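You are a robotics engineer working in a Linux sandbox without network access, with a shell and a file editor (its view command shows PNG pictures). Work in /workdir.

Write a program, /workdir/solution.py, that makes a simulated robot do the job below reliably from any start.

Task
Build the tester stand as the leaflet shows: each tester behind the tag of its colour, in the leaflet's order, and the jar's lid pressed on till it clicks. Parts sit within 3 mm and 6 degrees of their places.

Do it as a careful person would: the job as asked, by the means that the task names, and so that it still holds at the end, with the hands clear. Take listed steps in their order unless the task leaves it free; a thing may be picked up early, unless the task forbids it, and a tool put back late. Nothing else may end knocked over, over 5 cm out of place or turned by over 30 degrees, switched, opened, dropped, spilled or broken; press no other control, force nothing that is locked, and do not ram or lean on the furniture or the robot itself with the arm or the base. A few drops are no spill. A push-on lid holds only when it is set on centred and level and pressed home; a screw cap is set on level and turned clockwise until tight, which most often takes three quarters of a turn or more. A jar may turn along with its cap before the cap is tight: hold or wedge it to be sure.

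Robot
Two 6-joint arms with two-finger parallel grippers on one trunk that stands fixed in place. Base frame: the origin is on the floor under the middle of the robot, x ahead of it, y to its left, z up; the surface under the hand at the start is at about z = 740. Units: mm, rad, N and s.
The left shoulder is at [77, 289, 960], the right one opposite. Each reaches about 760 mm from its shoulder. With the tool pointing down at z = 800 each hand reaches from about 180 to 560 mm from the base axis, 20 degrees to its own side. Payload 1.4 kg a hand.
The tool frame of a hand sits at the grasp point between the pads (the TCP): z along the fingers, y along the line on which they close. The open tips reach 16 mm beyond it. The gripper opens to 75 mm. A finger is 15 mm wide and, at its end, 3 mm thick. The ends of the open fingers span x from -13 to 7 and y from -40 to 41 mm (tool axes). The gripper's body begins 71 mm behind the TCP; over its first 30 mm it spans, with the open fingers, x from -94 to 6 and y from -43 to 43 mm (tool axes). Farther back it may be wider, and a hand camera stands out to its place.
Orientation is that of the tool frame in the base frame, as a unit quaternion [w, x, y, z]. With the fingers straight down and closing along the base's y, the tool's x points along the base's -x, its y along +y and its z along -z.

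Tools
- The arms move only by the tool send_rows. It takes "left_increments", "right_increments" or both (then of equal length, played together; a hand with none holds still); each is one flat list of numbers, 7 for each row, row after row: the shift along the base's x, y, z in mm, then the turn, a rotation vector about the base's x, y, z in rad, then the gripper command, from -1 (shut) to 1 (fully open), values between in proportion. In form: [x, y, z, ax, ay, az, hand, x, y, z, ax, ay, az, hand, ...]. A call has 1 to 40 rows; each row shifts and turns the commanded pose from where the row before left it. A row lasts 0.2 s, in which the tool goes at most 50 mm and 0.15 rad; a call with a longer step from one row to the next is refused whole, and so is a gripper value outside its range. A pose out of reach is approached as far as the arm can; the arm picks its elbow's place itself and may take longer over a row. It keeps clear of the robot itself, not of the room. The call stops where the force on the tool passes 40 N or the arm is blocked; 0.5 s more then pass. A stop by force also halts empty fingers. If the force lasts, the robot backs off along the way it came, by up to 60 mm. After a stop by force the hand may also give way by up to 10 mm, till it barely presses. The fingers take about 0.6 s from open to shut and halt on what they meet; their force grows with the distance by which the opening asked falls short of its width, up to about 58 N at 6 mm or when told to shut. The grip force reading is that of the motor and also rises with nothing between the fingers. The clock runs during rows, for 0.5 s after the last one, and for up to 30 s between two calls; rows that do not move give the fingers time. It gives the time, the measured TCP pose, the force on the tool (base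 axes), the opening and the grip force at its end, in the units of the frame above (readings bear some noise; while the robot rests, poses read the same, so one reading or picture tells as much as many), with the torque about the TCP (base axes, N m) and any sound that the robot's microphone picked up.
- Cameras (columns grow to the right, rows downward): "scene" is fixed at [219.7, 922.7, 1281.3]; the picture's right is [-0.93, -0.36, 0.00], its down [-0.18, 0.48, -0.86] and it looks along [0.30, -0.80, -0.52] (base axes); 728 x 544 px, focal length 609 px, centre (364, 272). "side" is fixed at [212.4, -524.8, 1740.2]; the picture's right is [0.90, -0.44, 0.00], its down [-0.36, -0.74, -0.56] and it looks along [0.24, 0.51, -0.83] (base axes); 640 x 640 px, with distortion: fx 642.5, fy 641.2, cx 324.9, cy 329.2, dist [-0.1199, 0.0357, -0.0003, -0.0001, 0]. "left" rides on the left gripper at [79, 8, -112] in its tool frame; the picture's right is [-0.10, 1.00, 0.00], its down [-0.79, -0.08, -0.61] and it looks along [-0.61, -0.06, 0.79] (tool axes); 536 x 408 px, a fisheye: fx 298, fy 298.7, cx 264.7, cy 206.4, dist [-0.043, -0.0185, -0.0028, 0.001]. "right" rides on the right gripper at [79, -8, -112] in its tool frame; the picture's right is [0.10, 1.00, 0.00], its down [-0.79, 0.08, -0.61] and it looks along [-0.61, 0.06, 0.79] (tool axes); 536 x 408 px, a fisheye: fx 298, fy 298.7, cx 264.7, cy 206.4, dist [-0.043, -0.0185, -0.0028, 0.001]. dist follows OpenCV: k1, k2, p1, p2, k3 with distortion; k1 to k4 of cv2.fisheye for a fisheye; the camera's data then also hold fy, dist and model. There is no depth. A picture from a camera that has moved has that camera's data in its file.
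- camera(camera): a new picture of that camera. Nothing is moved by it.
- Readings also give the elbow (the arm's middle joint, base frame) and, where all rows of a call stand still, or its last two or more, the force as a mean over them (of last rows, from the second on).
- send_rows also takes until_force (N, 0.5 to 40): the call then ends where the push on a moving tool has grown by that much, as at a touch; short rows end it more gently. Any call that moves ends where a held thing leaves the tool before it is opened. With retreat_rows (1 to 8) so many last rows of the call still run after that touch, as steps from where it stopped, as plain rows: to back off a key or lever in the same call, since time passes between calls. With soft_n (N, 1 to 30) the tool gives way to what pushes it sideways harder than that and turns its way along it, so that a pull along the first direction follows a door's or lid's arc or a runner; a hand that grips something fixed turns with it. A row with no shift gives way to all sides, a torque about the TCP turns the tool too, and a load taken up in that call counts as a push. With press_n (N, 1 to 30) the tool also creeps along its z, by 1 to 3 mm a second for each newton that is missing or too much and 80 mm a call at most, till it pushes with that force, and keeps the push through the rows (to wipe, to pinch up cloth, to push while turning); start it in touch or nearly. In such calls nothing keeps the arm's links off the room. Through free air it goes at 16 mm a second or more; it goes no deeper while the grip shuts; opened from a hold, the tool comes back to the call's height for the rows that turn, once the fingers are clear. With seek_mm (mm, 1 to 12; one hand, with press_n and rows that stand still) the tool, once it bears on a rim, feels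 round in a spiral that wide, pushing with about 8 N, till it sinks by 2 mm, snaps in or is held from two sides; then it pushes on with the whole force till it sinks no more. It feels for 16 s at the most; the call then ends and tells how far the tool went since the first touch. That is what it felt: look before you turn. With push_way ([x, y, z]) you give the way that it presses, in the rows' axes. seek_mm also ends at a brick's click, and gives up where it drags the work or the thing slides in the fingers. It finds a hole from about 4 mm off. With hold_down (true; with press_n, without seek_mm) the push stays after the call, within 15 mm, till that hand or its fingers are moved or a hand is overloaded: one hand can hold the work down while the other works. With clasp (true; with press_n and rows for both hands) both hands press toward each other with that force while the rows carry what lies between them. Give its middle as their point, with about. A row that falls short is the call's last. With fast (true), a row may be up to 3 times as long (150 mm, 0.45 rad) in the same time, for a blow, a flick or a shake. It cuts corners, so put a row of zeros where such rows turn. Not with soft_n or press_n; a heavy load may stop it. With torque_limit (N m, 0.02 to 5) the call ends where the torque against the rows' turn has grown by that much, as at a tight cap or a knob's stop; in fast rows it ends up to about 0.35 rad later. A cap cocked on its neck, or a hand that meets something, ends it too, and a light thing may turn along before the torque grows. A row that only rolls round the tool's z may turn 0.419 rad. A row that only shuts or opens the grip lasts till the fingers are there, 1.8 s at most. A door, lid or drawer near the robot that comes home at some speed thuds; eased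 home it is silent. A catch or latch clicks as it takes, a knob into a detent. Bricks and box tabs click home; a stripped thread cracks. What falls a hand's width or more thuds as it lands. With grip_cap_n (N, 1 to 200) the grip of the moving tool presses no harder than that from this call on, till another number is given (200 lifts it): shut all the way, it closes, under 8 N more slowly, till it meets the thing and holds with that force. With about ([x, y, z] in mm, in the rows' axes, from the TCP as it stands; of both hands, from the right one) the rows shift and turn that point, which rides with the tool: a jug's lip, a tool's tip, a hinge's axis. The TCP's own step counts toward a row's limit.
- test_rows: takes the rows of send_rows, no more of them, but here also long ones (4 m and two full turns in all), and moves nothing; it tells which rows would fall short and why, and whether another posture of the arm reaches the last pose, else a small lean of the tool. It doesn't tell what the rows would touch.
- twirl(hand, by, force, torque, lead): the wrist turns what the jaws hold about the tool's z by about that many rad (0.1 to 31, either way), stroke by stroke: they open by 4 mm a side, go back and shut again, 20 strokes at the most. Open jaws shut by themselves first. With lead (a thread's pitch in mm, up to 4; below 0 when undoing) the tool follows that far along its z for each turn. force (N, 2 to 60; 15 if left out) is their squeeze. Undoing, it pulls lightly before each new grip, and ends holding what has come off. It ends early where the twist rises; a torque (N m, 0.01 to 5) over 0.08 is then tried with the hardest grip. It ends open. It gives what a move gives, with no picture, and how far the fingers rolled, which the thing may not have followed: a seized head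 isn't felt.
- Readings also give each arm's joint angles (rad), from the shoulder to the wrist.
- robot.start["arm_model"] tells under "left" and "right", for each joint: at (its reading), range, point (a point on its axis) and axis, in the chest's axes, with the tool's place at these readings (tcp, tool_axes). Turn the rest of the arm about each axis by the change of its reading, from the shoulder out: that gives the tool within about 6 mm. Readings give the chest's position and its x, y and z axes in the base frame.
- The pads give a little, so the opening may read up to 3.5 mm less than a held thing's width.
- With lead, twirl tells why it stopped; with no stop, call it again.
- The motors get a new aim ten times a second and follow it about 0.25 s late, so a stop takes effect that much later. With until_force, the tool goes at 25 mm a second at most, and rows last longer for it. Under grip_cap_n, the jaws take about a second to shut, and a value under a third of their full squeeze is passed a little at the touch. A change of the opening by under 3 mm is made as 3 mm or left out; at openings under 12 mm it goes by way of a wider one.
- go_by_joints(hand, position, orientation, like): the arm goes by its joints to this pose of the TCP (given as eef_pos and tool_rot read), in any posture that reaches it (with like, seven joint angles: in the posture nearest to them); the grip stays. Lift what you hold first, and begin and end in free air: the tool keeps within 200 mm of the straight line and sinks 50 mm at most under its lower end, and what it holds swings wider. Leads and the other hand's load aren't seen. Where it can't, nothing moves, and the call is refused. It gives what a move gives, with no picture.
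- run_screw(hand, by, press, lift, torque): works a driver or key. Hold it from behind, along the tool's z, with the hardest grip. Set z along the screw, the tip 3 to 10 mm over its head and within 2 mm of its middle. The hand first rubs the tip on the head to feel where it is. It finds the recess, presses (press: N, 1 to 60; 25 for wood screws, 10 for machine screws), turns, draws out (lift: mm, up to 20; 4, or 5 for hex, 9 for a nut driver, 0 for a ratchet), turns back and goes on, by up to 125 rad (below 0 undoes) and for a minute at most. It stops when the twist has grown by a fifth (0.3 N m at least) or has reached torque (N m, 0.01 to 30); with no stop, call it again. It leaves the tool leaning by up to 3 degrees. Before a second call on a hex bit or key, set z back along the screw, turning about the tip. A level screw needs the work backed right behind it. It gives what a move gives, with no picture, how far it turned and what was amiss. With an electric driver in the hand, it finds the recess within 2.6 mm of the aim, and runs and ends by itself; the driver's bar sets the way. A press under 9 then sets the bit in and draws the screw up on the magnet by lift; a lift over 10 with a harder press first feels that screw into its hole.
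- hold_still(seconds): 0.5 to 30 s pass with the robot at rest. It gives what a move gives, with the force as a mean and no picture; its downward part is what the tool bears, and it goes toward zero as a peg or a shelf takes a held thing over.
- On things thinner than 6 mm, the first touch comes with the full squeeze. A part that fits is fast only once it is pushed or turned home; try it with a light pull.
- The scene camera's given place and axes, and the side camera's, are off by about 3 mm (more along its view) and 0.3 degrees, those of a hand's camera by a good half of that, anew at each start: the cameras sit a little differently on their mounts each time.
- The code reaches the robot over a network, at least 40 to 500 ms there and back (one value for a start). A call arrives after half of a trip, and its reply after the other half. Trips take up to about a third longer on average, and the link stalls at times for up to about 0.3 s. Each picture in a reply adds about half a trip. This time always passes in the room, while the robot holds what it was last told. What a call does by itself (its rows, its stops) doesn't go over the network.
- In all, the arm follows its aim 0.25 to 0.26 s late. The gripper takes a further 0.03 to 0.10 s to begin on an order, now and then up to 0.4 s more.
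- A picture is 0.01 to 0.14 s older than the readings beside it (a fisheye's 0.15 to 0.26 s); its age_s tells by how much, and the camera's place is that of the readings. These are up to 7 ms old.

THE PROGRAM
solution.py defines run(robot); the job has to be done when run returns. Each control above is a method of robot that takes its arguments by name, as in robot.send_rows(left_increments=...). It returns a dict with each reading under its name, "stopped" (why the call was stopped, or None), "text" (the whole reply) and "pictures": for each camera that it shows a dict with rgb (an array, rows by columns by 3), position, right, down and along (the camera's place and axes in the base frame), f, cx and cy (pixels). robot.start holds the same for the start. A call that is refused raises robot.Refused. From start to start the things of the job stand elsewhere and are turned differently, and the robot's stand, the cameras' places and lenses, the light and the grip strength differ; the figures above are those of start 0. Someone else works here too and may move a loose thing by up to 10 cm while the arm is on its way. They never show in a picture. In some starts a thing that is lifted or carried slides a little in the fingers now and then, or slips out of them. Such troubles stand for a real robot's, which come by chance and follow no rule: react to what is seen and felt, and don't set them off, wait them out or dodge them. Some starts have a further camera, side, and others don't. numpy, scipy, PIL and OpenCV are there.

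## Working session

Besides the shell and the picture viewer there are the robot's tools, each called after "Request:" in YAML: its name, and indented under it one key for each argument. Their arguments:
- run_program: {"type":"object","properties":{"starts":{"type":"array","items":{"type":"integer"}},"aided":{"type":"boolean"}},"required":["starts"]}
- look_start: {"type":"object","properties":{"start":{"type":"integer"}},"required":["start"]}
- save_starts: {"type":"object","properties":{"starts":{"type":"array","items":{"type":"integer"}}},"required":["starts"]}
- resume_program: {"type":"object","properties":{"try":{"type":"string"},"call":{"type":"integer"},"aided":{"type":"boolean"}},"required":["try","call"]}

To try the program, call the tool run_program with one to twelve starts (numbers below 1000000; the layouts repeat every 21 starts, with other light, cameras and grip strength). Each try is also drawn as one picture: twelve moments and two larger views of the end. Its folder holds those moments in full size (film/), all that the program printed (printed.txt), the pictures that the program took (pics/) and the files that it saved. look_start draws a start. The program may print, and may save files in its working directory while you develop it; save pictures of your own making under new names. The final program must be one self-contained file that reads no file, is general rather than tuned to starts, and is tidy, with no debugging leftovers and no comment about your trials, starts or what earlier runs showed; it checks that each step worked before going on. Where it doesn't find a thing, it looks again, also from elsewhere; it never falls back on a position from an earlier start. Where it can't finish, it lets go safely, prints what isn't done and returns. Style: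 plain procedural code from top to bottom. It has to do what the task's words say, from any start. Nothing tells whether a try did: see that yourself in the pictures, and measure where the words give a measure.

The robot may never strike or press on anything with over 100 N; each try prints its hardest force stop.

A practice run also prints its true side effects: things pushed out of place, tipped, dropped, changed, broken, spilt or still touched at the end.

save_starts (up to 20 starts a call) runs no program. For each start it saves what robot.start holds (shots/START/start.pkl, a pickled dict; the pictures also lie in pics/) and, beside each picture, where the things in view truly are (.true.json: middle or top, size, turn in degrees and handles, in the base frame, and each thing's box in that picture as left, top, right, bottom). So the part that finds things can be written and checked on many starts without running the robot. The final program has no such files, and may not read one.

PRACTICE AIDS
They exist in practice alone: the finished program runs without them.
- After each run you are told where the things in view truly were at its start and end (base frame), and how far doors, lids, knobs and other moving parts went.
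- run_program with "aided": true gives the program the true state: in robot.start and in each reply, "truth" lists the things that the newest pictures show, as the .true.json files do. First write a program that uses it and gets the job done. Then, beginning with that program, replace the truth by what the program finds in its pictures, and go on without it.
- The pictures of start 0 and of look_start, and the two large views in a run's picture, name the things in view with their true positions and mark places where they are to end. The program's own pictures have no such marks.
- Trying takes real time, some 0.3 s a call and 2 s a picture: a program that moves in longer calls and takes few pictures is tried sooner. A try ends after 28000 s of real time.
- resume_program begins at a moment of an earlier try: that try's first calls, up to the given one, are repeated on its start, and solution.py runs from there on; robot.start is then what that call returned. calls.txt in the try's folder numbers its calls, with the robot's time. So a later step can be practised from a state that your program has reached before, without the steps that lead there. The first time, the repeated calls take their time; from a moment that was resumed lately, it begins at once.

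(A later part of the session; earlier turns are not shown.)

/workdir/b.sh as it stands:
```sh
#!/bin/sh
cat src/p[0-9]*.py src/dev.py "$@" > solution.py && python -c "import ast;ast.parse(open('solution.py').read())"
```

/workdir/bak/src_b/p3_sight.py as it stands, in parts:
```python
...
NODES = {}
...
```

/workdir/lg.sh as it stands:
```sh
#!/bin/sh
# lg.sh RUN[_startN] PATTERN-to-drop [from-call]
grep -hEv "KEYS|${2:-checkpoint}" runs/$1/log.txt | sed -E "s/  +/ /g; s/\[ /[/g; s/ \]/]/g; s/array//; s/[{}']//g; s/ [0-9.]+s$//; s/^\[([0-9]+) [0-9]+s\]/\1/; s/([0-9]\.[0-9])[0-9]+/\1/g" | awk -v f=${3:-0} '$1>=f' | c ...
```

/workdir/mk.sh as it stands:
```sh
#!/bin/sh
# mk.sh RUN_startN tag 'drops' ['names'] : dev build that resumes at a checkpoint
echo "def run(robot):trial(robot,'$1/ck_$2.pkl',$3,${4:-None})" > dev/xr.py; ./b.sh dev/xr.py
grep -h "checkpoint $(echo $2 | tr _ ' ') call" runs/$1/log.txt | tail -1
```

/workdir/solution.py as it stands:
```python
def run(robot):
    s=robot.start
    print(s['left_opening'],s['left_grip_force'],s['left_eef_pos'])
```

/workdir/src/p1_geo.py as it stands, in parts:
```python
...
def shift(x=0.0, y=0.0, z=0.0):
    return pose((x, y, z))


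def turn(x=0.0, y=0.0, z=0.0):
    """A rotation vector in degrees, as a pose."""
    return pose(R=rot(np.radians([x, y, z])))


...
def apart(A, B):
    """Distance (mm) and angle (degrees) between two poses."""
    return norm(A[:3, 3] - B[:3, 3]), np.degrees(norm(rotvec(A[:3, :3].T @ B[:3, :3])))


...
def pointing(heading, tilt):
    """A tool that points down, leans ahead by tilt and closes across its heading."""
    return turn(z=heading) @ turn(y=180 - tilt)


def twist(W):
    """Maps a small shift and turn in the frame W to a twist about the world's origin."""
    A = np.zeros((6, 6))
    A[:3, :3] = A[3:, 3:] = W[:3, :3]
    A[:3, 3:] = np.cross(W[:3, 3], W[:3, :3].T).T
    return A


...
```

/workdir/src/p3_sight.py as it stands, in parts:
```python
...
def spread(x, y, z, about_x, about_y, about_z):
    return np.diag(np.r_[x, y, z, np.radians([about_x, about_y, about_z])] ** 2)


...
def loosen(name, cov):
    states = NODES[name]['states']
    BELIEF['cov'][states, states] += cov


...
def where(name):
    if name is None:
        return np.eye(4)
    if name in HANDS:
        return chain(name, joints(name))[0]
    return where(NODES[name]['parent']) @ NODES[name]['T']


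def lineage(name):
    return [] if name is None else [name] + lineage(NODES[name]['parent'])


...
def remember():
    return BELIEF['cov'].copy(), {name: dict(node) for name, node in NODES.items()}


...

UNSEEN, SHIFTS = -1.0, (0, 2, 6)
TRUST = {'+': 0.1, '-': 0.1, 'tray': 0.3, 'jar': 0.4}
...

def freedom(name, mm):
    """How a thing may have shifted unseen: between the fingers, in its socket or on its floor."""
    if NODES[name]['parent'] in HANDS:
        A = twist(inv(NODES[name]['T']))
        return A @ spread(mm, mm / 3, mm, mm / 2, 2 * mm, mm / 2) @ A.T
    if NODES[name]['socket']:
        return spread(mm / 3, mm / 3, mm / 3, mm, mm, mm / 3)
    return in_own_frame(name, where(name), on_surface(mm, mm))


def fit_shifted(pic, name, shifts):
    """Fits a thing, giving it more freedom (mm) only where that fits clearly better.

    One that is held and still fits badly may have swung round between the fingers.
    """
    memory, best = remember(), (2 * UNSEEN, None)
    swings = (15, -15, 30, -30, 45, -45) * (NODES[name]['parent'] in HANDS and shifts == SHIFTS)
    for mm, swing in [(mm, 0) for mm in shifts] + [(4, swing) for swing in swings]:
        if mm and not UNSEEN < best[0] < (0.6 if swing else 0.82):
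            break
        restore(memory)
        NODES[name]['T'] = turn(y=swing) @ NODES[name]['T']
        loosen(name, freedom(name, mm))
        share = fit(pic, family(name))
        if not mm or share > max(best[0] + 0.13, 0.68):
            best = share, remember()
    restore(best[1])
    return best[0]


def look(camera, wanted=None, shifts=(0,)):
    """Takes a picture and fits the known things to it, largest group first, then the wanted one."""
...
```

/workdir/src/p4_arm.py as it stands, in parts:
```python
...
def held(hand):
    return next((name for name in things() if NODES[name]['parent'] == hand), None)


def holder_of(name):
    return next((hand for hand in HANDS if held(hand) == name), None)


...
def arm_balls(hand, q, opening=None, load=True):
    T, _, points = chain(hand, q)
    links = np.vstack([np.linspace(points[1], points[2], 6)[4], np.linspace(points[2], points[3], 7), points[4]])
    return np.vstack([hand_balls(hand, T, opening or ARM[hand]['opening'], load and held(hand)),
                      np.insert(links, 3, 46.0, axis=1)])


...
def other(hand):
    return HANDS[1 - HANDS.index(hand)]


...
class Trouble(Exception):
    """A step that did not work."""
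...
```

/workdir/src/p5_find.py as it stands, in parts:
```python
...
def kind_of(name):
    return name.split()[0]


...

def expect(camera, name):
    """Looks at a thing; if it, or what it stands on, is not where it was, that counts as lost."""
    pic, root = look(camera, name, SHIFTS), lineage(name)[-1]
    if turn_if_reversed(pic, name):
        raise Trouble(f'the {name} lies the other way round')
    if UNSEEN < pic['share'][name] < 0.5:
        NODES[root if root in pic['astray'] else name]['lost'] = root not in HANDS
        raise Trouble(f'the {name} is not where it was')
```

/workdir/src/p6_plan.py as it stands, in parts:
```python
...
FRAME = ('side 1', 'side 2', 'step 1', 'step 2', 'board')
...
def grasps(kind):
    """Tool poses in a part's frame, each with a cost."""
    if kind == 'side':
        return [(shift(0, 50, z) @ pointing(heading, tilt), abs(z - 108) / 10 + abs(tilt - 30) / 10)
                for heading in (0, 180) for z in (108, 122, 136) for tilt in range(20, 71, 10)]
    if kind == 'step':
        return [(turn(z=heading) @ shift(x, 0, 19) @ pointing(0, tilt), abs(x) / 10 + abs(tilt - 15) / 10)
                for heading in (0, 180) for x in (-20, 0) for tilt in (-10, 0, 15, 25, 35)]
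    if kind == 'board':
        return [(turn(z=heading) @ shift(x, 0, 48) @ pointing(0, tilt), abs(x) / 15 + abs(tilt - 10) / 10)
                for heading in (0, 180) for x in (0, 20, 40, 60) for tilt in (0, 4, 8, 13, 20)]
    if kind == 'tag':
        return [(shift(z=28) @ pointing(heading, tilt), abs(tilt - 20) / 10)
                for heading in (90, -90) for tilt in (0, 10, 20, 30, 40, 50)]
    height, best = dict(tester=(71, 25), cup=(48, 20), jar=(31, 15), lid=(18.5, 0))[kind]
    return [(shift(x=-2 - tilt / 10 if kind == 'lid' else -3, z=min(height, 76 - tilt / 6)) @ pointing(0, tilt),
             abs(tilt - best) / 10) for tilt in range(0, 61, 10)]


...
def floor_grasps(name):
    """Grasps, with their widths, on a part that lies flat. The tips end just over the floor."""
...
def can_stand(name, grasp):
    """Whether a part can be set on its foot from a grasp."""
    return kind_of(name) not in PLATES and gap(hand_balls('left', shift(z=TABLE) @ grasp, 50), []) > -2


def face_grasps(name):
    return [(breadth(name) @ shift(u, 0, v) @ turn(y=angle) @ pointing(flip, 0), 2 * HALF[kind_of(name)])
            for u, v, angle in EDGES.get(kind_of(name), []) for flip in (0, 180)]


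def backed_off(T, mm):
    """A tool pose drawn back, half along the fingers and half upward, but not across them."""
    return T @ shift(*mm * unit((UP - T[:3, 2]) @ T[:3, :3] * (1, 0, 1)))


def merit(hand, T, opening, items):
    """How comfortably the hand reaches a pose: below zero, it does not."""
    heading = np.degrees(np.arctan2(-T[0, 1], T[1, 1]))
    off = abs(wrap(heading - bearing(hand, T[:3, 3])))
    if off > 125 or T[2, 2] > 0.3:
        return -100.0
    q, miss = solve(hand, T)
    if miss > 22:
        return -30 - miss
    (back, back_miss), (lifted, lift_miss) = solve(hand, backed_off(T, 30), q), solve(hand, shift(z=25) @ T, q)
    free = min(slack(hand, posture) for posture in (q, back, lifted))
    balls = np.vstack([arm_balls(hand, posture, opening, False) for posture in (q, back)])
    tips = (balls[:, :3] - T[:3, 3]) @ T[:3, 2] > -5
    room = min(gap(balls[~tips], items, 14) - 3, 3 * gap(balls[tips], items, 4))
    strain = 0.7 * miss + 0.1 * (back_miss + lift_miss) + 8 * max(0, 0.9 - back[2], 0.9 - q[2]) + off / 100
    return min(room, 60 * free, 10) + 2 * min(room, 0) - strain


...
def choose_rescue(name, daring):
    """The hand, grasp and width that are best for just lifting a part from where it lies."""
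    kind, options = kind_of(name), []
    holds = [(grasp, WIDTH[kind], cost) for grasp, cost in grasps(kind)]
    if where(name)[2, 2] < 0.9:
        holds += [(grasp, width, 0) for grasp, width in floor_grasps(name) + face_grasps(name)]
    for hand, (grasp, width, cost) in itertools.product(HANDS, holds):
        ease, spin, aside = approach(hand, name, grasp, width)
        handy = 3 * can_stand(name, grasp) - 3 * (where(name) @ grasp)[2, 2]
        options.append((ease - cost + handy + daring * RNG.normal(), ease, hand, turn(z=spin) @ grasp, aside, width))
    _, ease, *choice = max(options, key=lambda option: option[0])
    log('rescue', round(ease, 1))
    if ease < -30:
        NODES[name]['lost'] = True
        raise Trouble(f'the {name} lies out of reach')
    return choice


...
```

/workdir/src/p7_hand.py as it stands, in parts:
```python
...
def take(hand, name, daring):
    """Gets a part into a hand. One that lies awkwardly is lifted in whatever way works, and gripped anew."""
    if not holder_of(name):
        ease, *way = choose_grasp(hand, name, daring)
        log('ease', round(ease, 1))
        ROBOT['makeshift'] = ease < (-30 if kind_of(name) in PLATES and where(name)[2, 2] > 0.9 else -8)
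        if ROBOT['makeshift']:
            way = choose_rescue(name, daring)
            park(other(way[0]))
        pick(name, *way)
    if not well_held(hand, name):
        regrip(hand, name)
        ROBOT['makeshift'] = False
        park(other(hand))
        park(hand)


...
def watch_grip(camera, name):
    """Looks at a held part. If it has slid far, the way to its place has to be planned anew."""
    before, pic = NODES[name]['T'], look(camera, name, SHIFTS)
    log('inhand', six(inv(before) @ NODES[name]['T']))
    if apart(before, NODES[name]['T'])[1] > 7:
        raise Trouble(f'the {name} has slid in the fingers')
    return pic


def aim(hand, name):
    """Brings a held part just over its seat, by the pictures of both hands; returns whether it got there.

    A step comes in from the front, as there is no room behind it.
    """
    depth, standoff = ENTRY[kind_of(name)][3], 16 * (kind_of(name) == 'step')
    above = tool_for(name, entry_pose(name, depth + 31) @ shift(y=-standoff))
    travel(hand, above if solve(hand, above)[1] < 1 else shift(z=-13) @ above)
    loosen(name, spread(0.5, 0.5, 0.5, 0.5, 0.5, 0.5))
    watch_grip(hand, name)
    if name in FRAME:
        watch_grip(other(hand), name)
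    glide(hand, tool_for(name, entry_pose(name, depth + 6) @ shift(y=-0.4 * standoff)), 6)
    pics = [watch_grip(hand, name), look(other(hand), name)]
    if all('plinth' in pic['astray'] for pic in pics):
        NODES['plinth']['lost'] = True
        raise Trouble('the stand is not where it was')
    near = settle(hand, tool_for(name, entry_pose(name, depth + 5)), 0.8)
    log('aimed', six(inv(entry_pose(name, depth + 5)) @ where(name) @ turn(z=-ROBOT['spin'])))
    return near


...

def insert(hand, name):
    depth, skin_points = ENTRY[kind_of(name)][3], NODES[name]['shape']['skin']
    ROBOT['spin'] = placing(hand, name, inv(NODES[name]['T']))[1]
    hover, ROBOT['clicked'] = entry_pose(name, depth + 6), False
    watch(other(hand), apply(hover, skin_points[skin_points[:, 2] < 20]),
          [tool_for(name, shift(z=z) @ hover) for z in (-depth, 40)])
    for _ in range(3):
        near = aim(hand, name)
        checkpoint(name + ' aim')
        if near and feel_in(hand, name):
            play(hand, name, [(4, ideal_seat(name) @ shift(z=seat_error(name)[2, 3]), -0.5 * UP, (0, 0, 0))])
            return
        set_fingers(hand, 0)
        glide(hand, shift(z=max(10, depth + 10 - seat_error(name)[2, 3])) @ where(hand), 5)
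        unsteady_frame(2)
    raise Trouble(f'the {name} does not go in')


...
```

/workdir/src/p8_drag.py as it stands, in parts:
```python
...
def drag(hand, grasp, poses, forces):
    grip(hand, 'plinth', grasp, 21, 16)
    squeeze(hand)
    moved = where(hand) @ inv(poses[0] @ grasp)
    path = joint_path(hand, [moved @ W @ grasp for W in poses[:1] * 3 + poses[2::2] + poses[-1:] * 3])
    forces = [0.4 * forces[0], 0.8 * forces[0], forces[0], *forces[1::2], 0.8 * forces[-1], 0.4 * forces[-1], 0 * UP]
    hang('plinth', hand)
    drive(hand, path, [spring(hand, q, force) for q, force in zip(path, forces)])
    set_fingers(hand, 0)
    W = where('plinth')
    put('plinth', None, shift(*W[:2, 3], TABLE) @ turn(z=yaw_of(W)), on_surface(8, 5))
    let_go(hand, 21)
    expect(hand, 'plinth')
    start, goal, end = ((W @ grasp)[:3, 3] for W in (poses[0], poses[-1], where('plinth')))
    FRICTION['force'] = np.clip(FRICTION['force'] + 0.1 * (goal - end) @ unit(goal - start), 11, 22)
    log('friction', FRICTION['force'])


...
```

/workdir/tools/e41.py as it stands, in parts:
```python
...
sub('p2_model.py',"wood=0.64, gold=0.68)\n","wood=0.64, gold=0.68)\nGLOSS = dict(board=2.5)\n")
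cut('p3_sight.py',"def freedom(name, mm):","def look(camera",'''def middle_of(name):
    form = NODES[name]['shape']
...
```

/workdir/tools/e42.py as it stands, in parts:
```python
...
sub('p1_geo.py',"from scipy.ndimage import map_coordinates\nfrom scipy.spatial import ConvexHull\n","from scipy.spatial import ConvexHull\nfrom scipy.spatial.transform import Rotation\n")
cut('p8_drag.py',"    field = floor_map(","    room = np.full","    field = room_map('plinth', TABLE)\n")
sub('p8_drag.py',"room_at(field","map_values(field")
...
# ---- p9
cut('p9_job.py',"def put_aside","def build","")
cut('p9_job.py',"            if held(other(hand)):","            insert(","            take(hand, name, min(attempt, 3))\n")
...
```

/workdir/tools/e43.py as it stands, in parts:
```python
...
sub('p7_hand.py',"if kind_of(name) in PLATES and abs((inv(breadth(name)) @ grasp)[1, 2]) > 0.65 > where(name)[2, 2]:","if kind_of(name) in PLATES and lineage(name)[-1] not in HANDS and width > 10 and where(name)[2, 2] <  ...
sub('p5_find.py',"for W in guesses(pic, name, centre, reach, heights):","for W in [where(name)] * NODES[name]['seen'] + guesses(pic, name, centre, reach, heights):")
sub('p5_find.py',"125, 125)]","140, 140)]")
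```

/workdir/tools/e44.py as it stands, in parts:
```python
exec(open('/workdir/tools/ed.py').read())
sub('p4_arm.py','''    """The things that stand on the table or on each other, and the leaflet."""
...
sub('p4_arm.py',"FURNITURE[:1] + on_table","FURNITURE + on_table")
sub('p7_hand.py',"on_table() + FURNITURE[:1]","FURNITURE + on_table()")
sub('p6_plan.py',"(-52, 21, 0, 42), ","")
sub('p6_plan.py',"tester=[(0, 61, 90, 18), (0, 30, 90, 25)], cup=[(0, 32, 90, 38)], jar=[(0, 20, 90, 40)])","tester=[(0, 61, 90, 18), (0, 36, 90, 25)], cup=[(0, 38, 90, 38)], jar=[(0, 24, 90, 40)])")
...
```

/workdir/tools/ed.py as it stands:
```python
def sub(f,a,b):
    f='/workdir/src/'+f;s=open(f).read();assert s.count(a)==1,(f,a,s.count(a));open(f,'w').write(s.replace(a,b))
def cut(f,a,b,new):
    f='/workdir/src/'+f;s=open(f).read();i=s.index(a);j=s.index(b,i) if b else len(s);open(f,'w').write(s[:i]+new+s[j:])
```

View /workdir/viz/v.png

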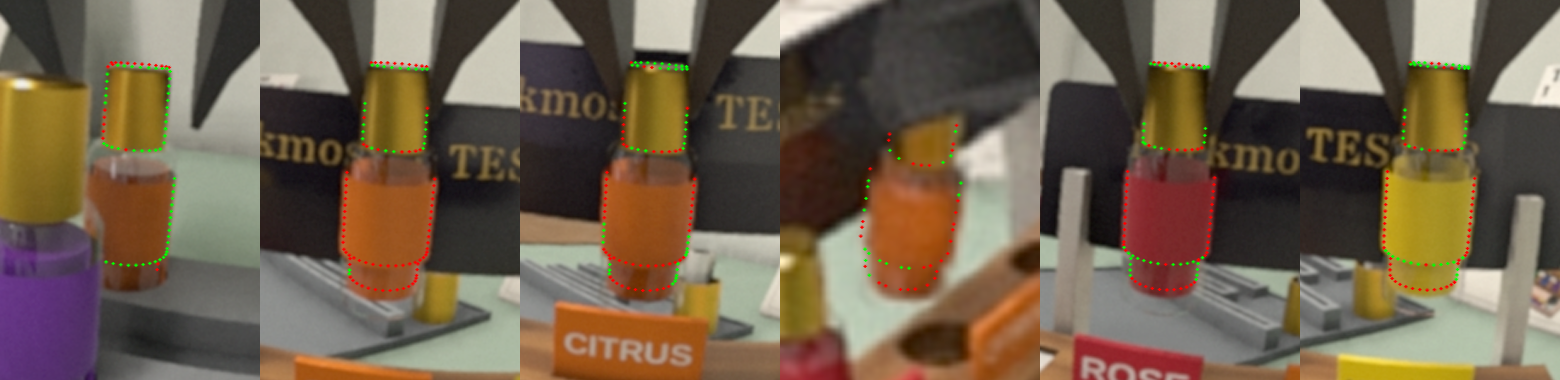

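```bash
cd /workdir && python - <<'E'
exec(open('/workdir/tools/ed.py').read())
# in-hand spreads
sub('p3_sight.py','''def freedom(name, mm):
    """How a thing may have shifted unseen: between the fingers, in its socket or on its floor."""
    if NODES[name]['parent'] in HANDS:
        A = twist(inv(NODES[name]['T']))
        return A @ spread(mm, mm / 3, mm, mm / 2, 2 * mm, mm / 2) @ A.T
''','''def in_fingers(name, cov):
    """Turns a spread in the tool's frame into one in the frame of the thing that it holds."""
    A = twist(inv(NODES[name]['T']))
    return A @ cov @ A.T


def freedom(name, mm):
    """How a thing may have shifted unseen: between the fingers, in its socket or on its floor."""
    if NODES[name]['parent'] in HANDS:
        return in_fingers(name, spread(mm, mm / 3, mm, mm / 2, 2 * mm, mm / 2))
''')
sub('p3_sight.py','''    One that is held and still fits badly may have swung round between the fingers.
    """
    memory, best = remember(), (2 * UNSEEN, None)
    swings = (15, -15, 30, -30, 45, -45) * (NODES[name]['parent'] in HANDS and shifts == SHIFTS)
    for mm, swing in [(mm, 0) for mm in shifts] + [(4, swing) for swing in swings]:
        if mm and not UNSEEN < best[0] < (0.6 if swing else 0.82):
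''','''    A long one that is held and still fits badly may have swung round between the fingers.
    """
    memory, best = remember(), (2 * UNSEEN, None)
    swings = (15, -15, 30, -30, 45, -45) * bool(holder_of(name) and shifts == SHIFTS and name not in SQUAT)
    for mm, swing in [(mm, 0) for mm in shifts] + [(4, swing) for swing in swings]:
        if mm and not UNSEEN < best[0] < (0.6 if swing else 0.87 - mm / 40):
''')
sub('p3_sight.py',"UNSEEN, SHIFTS = -1.0, (0, 2, 6)","UNSEEN, SHIFTS, SQUAT = -1.0, (0, 2, 6), ('cup', 'jar', 'lid')")
sub('p7_hand.py','''    """Looks at a held part. If it has slid far, the way to its place has to be planned anew."""
    before, pic = NODES[name]['T'], look(camera, name, SHIFTS)
''','''    """Looks at a held part. If it has slid far, the way to its place has to be planned anew.

    A tester swings easily by its cap. The smaller parts show a slide only to the camera that carries them.
    """
    before, tester = NODES[name]['T'], kind_of(name) == 'tester'
    if tester:
        loosen(name, in_fingers(name, spread(0.3, 0.1, 0.3, 0.2, 2 if held(camera) else 3, 0.2)))
    pic = look(camera, name, SHIFTS if held(camera) or tester or name in FRAME else (0,))
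''')
sub('p7_hand.py',"pics = [watch_grip(hand, name), look(other(hand), name)]","pics = [watch_grip(camera, name) for camera in (hand, other(hand))]")
# closing sweep, step heights
sub('p6_plan.py',"""    balls = np.vstack([arm_balls(hand, posture, opening, False) for posture in (q, back)])
""","""    balls = np.vstack([arm_balls(hand, *stage, False) for stage in ((back, opening), (q, opening), (q, opening - 8))])
""")
sub('p6_plan.py',"""        return [(turn(z=heading) @ shift(x, 0, 19) @ pointing(0, tilt), abs(x) / 10 + abs(tilt - 15) / 10)
                for heading in (0, 180) for x in (-20, 0) for tilt in (-10, 0, 15, 25, 35)]
""","""        return [(turn(z=heading) @ shift(x, 0, z) @ pointing(0, tilt), (abs(x) + abs(tilt - 15) + z - 19) / 10)
                for heading in (0, 180) for x in (-20, 0) for z in (19, 22.5) for tilt in (-10, 0, 15, 25, 35)]
""")
# wells
sub('p6_plan.py','''def backed_off(T, mm):''','''def well_grasps():
    """Grasps on a step that has no room beside it: one finger, or both, go into its wells."""
    walls = [(0, -14, 0, 20), (0, 21, 0, 6), (-29, 7, 90, 36), (29, 7, 90, 36)]
    return [(shift(x, y, 9) @ pointing(heading + flip, tilt) @ shift(z=-15), width)
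            for x, y, heading, width in walls for flip in (0, 180) for tilt in (10, 20, 30)]


def backed_off(T, mm):''')
sub('p6_plan.py',"""        holds += [(grasp, width, 0) for grasp, width in floor_grasps(name) + face_grasps(name)]
""","""        holds += [(grasp, width, 0) for grasp, width in floor_grasps(name) + face_grasps(name)]
    elif kind == 'step':
        holds += [(grasp, width, 4 * (width != 20)) for grasp, width in well_grasps()]
""")
# re-plan when the thing has been moved
sub('p5_find.py','''    """Looks at a thing; if it, or what it stands on, is not where it was, that counts as lost."""
    pic, root = look(camera, name, SHIFTS), lineage(name)[-1]
''','''    """Looks at a thing; if it, or what it stands on, is not where it was, that counts as lost."""
    before, pic, root = NODES[name]['T'], look(camera, name, SHIFTS), lineage(name)[-1]
''')
sub('p5_find.py','''        raise Trouble(f'the {name} is not where it was')
''','''        raise Trouble(f'the {name} is not where it was')
    if apart(before, NODES[name]['T'])[0] > 10:
        raise Trouble(f'the {name} has shifted')
''')
# escalation
sub('p7_hand.py','''def insert(hand, name):
    depth,''','''def insert(hand, name, again):
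    """Puts a held part in its seat. At a further attempt it is watched from elsewhere, and then gripped anew."""
    depth,''')
sub('p7_hand.py',"""for z in (-depth, 40)])
    for _ in range(3):""","""for z in (-depth, 40)], -1 if again else 0.12)
    for _ in range(3):""")
sub('p7_hand.py',"""    raise Trouble(f'the {name} does not go in')""","""    ROBOT['makeshift'] = again and can_stand(name, inv(NODES[name]['T']))
    raise Trouble(f'the {name} does not go in')""")
sub('p9_job.py',"insert(hand, name)","insert(hand, name, attempt > 0)")
E
grep -n "turn_if_reversed(pic, name):" -A4 src/p5_find.py | tail -6; ./b.sh
```

```text
--
288:    if turn_if_reversed(pic, name):
289-        raise Trouble(f'the {name} lies the other way round')
290-    if UNSEEN < pic['share'][name] < 0.5:
291-        NODES[root if root in pic['astray'] else name]['lost'] = root not in HANDS
292-        raise Trouble(f'the {name} is not where it was')
```

```bash
cd /workdir && python - <<'E'
exec(open('/workdir/tools/ed.py').read())
sub('p5_find.py','''def expect(camera, name):
    """Looks at a thing; if it, or what it stands on, is not where it was, that counts as lost."""''','''def expect(camera, name, leeway=10):
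    """Looks at a thing; if it, or what it stands on, has gone by more than leeway (mm), the plan is void."""''')
sub('p5_find.py',"NODES[name]['T'])[0] > 10:","NODES[name]['T'])[0] > leeway:")
sub('p8_drag.py',"expect(hand, 'plinth')","expect(hand, 'plinth', 50)")
sub('p7_hand.py',"where(name)[2, 2] > 0.9 else -8)","where(name)[2, 2] > 0.9 else 3 * daring - 8)")
E
./mk.sh 038_start44 side_2 '{}' "['step 1','step 2']"
```

```text
[167 266s] == checkpoint side 2 call 167
```

Request:
resume_program:
  try: "038_start44"
  call: 167
  aided: true

```text
start 44: the program ran to its end; ended at 501 s after 79 calls; force stops 0; side effects: none; picture: runs/041_start44/film.png
truly, at the start (base frame, mm): pink stone plinth middle [520.0, 186.0, 750.0], turned 179.0 degrees; stepped side middle [601.0, 568.0, 825.0], turned 7.0 degrees; stepped side middle [643.0, 573.0, 825.0], turned 7.0 degrees; wooden step middle [426.0, 491.0, 754.0], turned -83.0 degrees; wooden step middle [501.0, 500.0, 754.0], turned -83.0 degrees; name board middle [563.0, 508.0, 778.0], turned -83.0 degrees; red scent tag middle [480.0, -58.0, 763.0], turned -92.0 degrees; red tester middle [592.0, -131.0, 784.0], turned -92.0 degrees; orange scent tag middle [476.0, -198.0, 763.0], turned -92.0 degrees; orange tester middle [654.0, -63.0, 784.0], turned -92.0 degrees; yellow scent tag middle [440.0, -56.0, 763.0], turned -92.0 degrees; yellow tester middle [652.0, -133.0, 784.0], turned -92.0 degrees; green scent tag middle [478.0, -128.0, 763.0], turned -92.0 degrees; green tester middle [590.0, -201.0, 784.0], turned -92.0 degrees; blue scent tag middle [436.0, -196.0, 763.0], turned -92.0 degrees; blue tester middle [650.0, -202.0, 784.0], turned -92.0 degrees
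truly, at the end (base frame, mm): pink stone plinth middle [383.0, 184.0, 750.0], turned -53.0 degrees; stepped side middle [464.0, 126.0, 825.0], turned -53.0 degrees; stepped side middle [348.0, 277.0, 825.0], turned -53.0 degrees; wooden step middle [418.0, 211.0, 832.0], turned -53.0 degrees; wooden step middle [378.0, 180.0, 798.0], turned -52.0 degrees; name board middle [563.0, 508.0, 778.0], turned -83.0 degrees; red scent tag middle [480.0, -58.0, 763.0], turned -92.0 degrees; red tester middle [592.0, -131.0, 784.0], turned -92.0 degrees; orange scent tag middle [476.0, -198.0, 763.0], turned -92.0 degrees; orange tester middle [654.0, -63.0, 784.0], turned -92.0 degrees; yellow scent tag middle [440.0, -56.0, 763.0], turned -92.0 degrees; yellow tester middle [652.0, -133.0, 784.0], turned -92.0 degrees; green scent tag middle [478.0, -128.0, 763.0], turned -92.0 degrees; green tester middle [590.0, -201.0, 784.0], turned -92.0 degrees; blue scent tag middle [436.0, -196.0, 763.0], turned -92.0 degrees; blue tester middle [650.0, -202.0, 784.0], turned -92.0 degrees
Trying again, as the step 1 has shifted.
built step 1
built step 2
```

```bash
cd /workdir && ./lg.sh $(ls runs | tail -1) "checkpoint|watch|look|guess|inhand" | head -60
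```

```text
167 ease 4.2
167 PICK left step 1 [0. 0. 22.5] 15.0 48 0.0
172 TROUBLE the step 1 has shifted
172 ease -53.7
172 rescue 7.1
173 PICK left step 1 [2.6 -14. 23.7] 10.0 20 0.0
183 shut [0.6 0.6 -1.1 -0.0 0.0 0.0] 20.7
185 SET DOWN left [305.8 472.0 740. 0. 0. -70.]
192 PICK left step 1 [0. 0. 19.] 15.0 48 0.0
201 shut [-0.0 -0.7 0.2 0.0 0.0 -0.1] 47.9
214 aimed [-0.0 0.0 -2.0 0.2 0.0 -0.0]
215 pressed [-1.2 -0.0 6.8 0.0 0.2 -0.0] 7.4
216 wiggled [1.5 -0.9 0.2 -0.3 -0.5 -0.2] 1.4
218 relaxed [0.5 -1.3 0.8 -0.6 -0.2 -0.0]
222 DONE step 1 [-0.1 0.3 -0.0 -0.0 0.0 0.2] lean 0.0 (([0.1, 0.6 , 0. , 1.]), 0)
222 ease 8.9
222 PICK left step 2 [-20. 0. 22.5] 0.0 48 0.0
230 shut [-0.8 -0. 0.3 0.0 -0.1 0.0] 47.9
239 aimed [-0.0 0.1 0.7 0.1 -0.1 0.1]
240 pressed [0.6 -0.0 -0.7 -0.3 0.1 0.1] -0.4
242 relaxed [-0.2 -0.0 0.0 -0.2 0.0 0.1]
246 DONE step 2 [-0.4 0.5 0.0 -0.0 0.0 0.0] lean 0.2 (([-0.5, 1.2, 0. , 0.]), 0)
```

```bash
cd /workdir && ./b.sh && cp -r src bak/src_h
```

```text
(no output)
```

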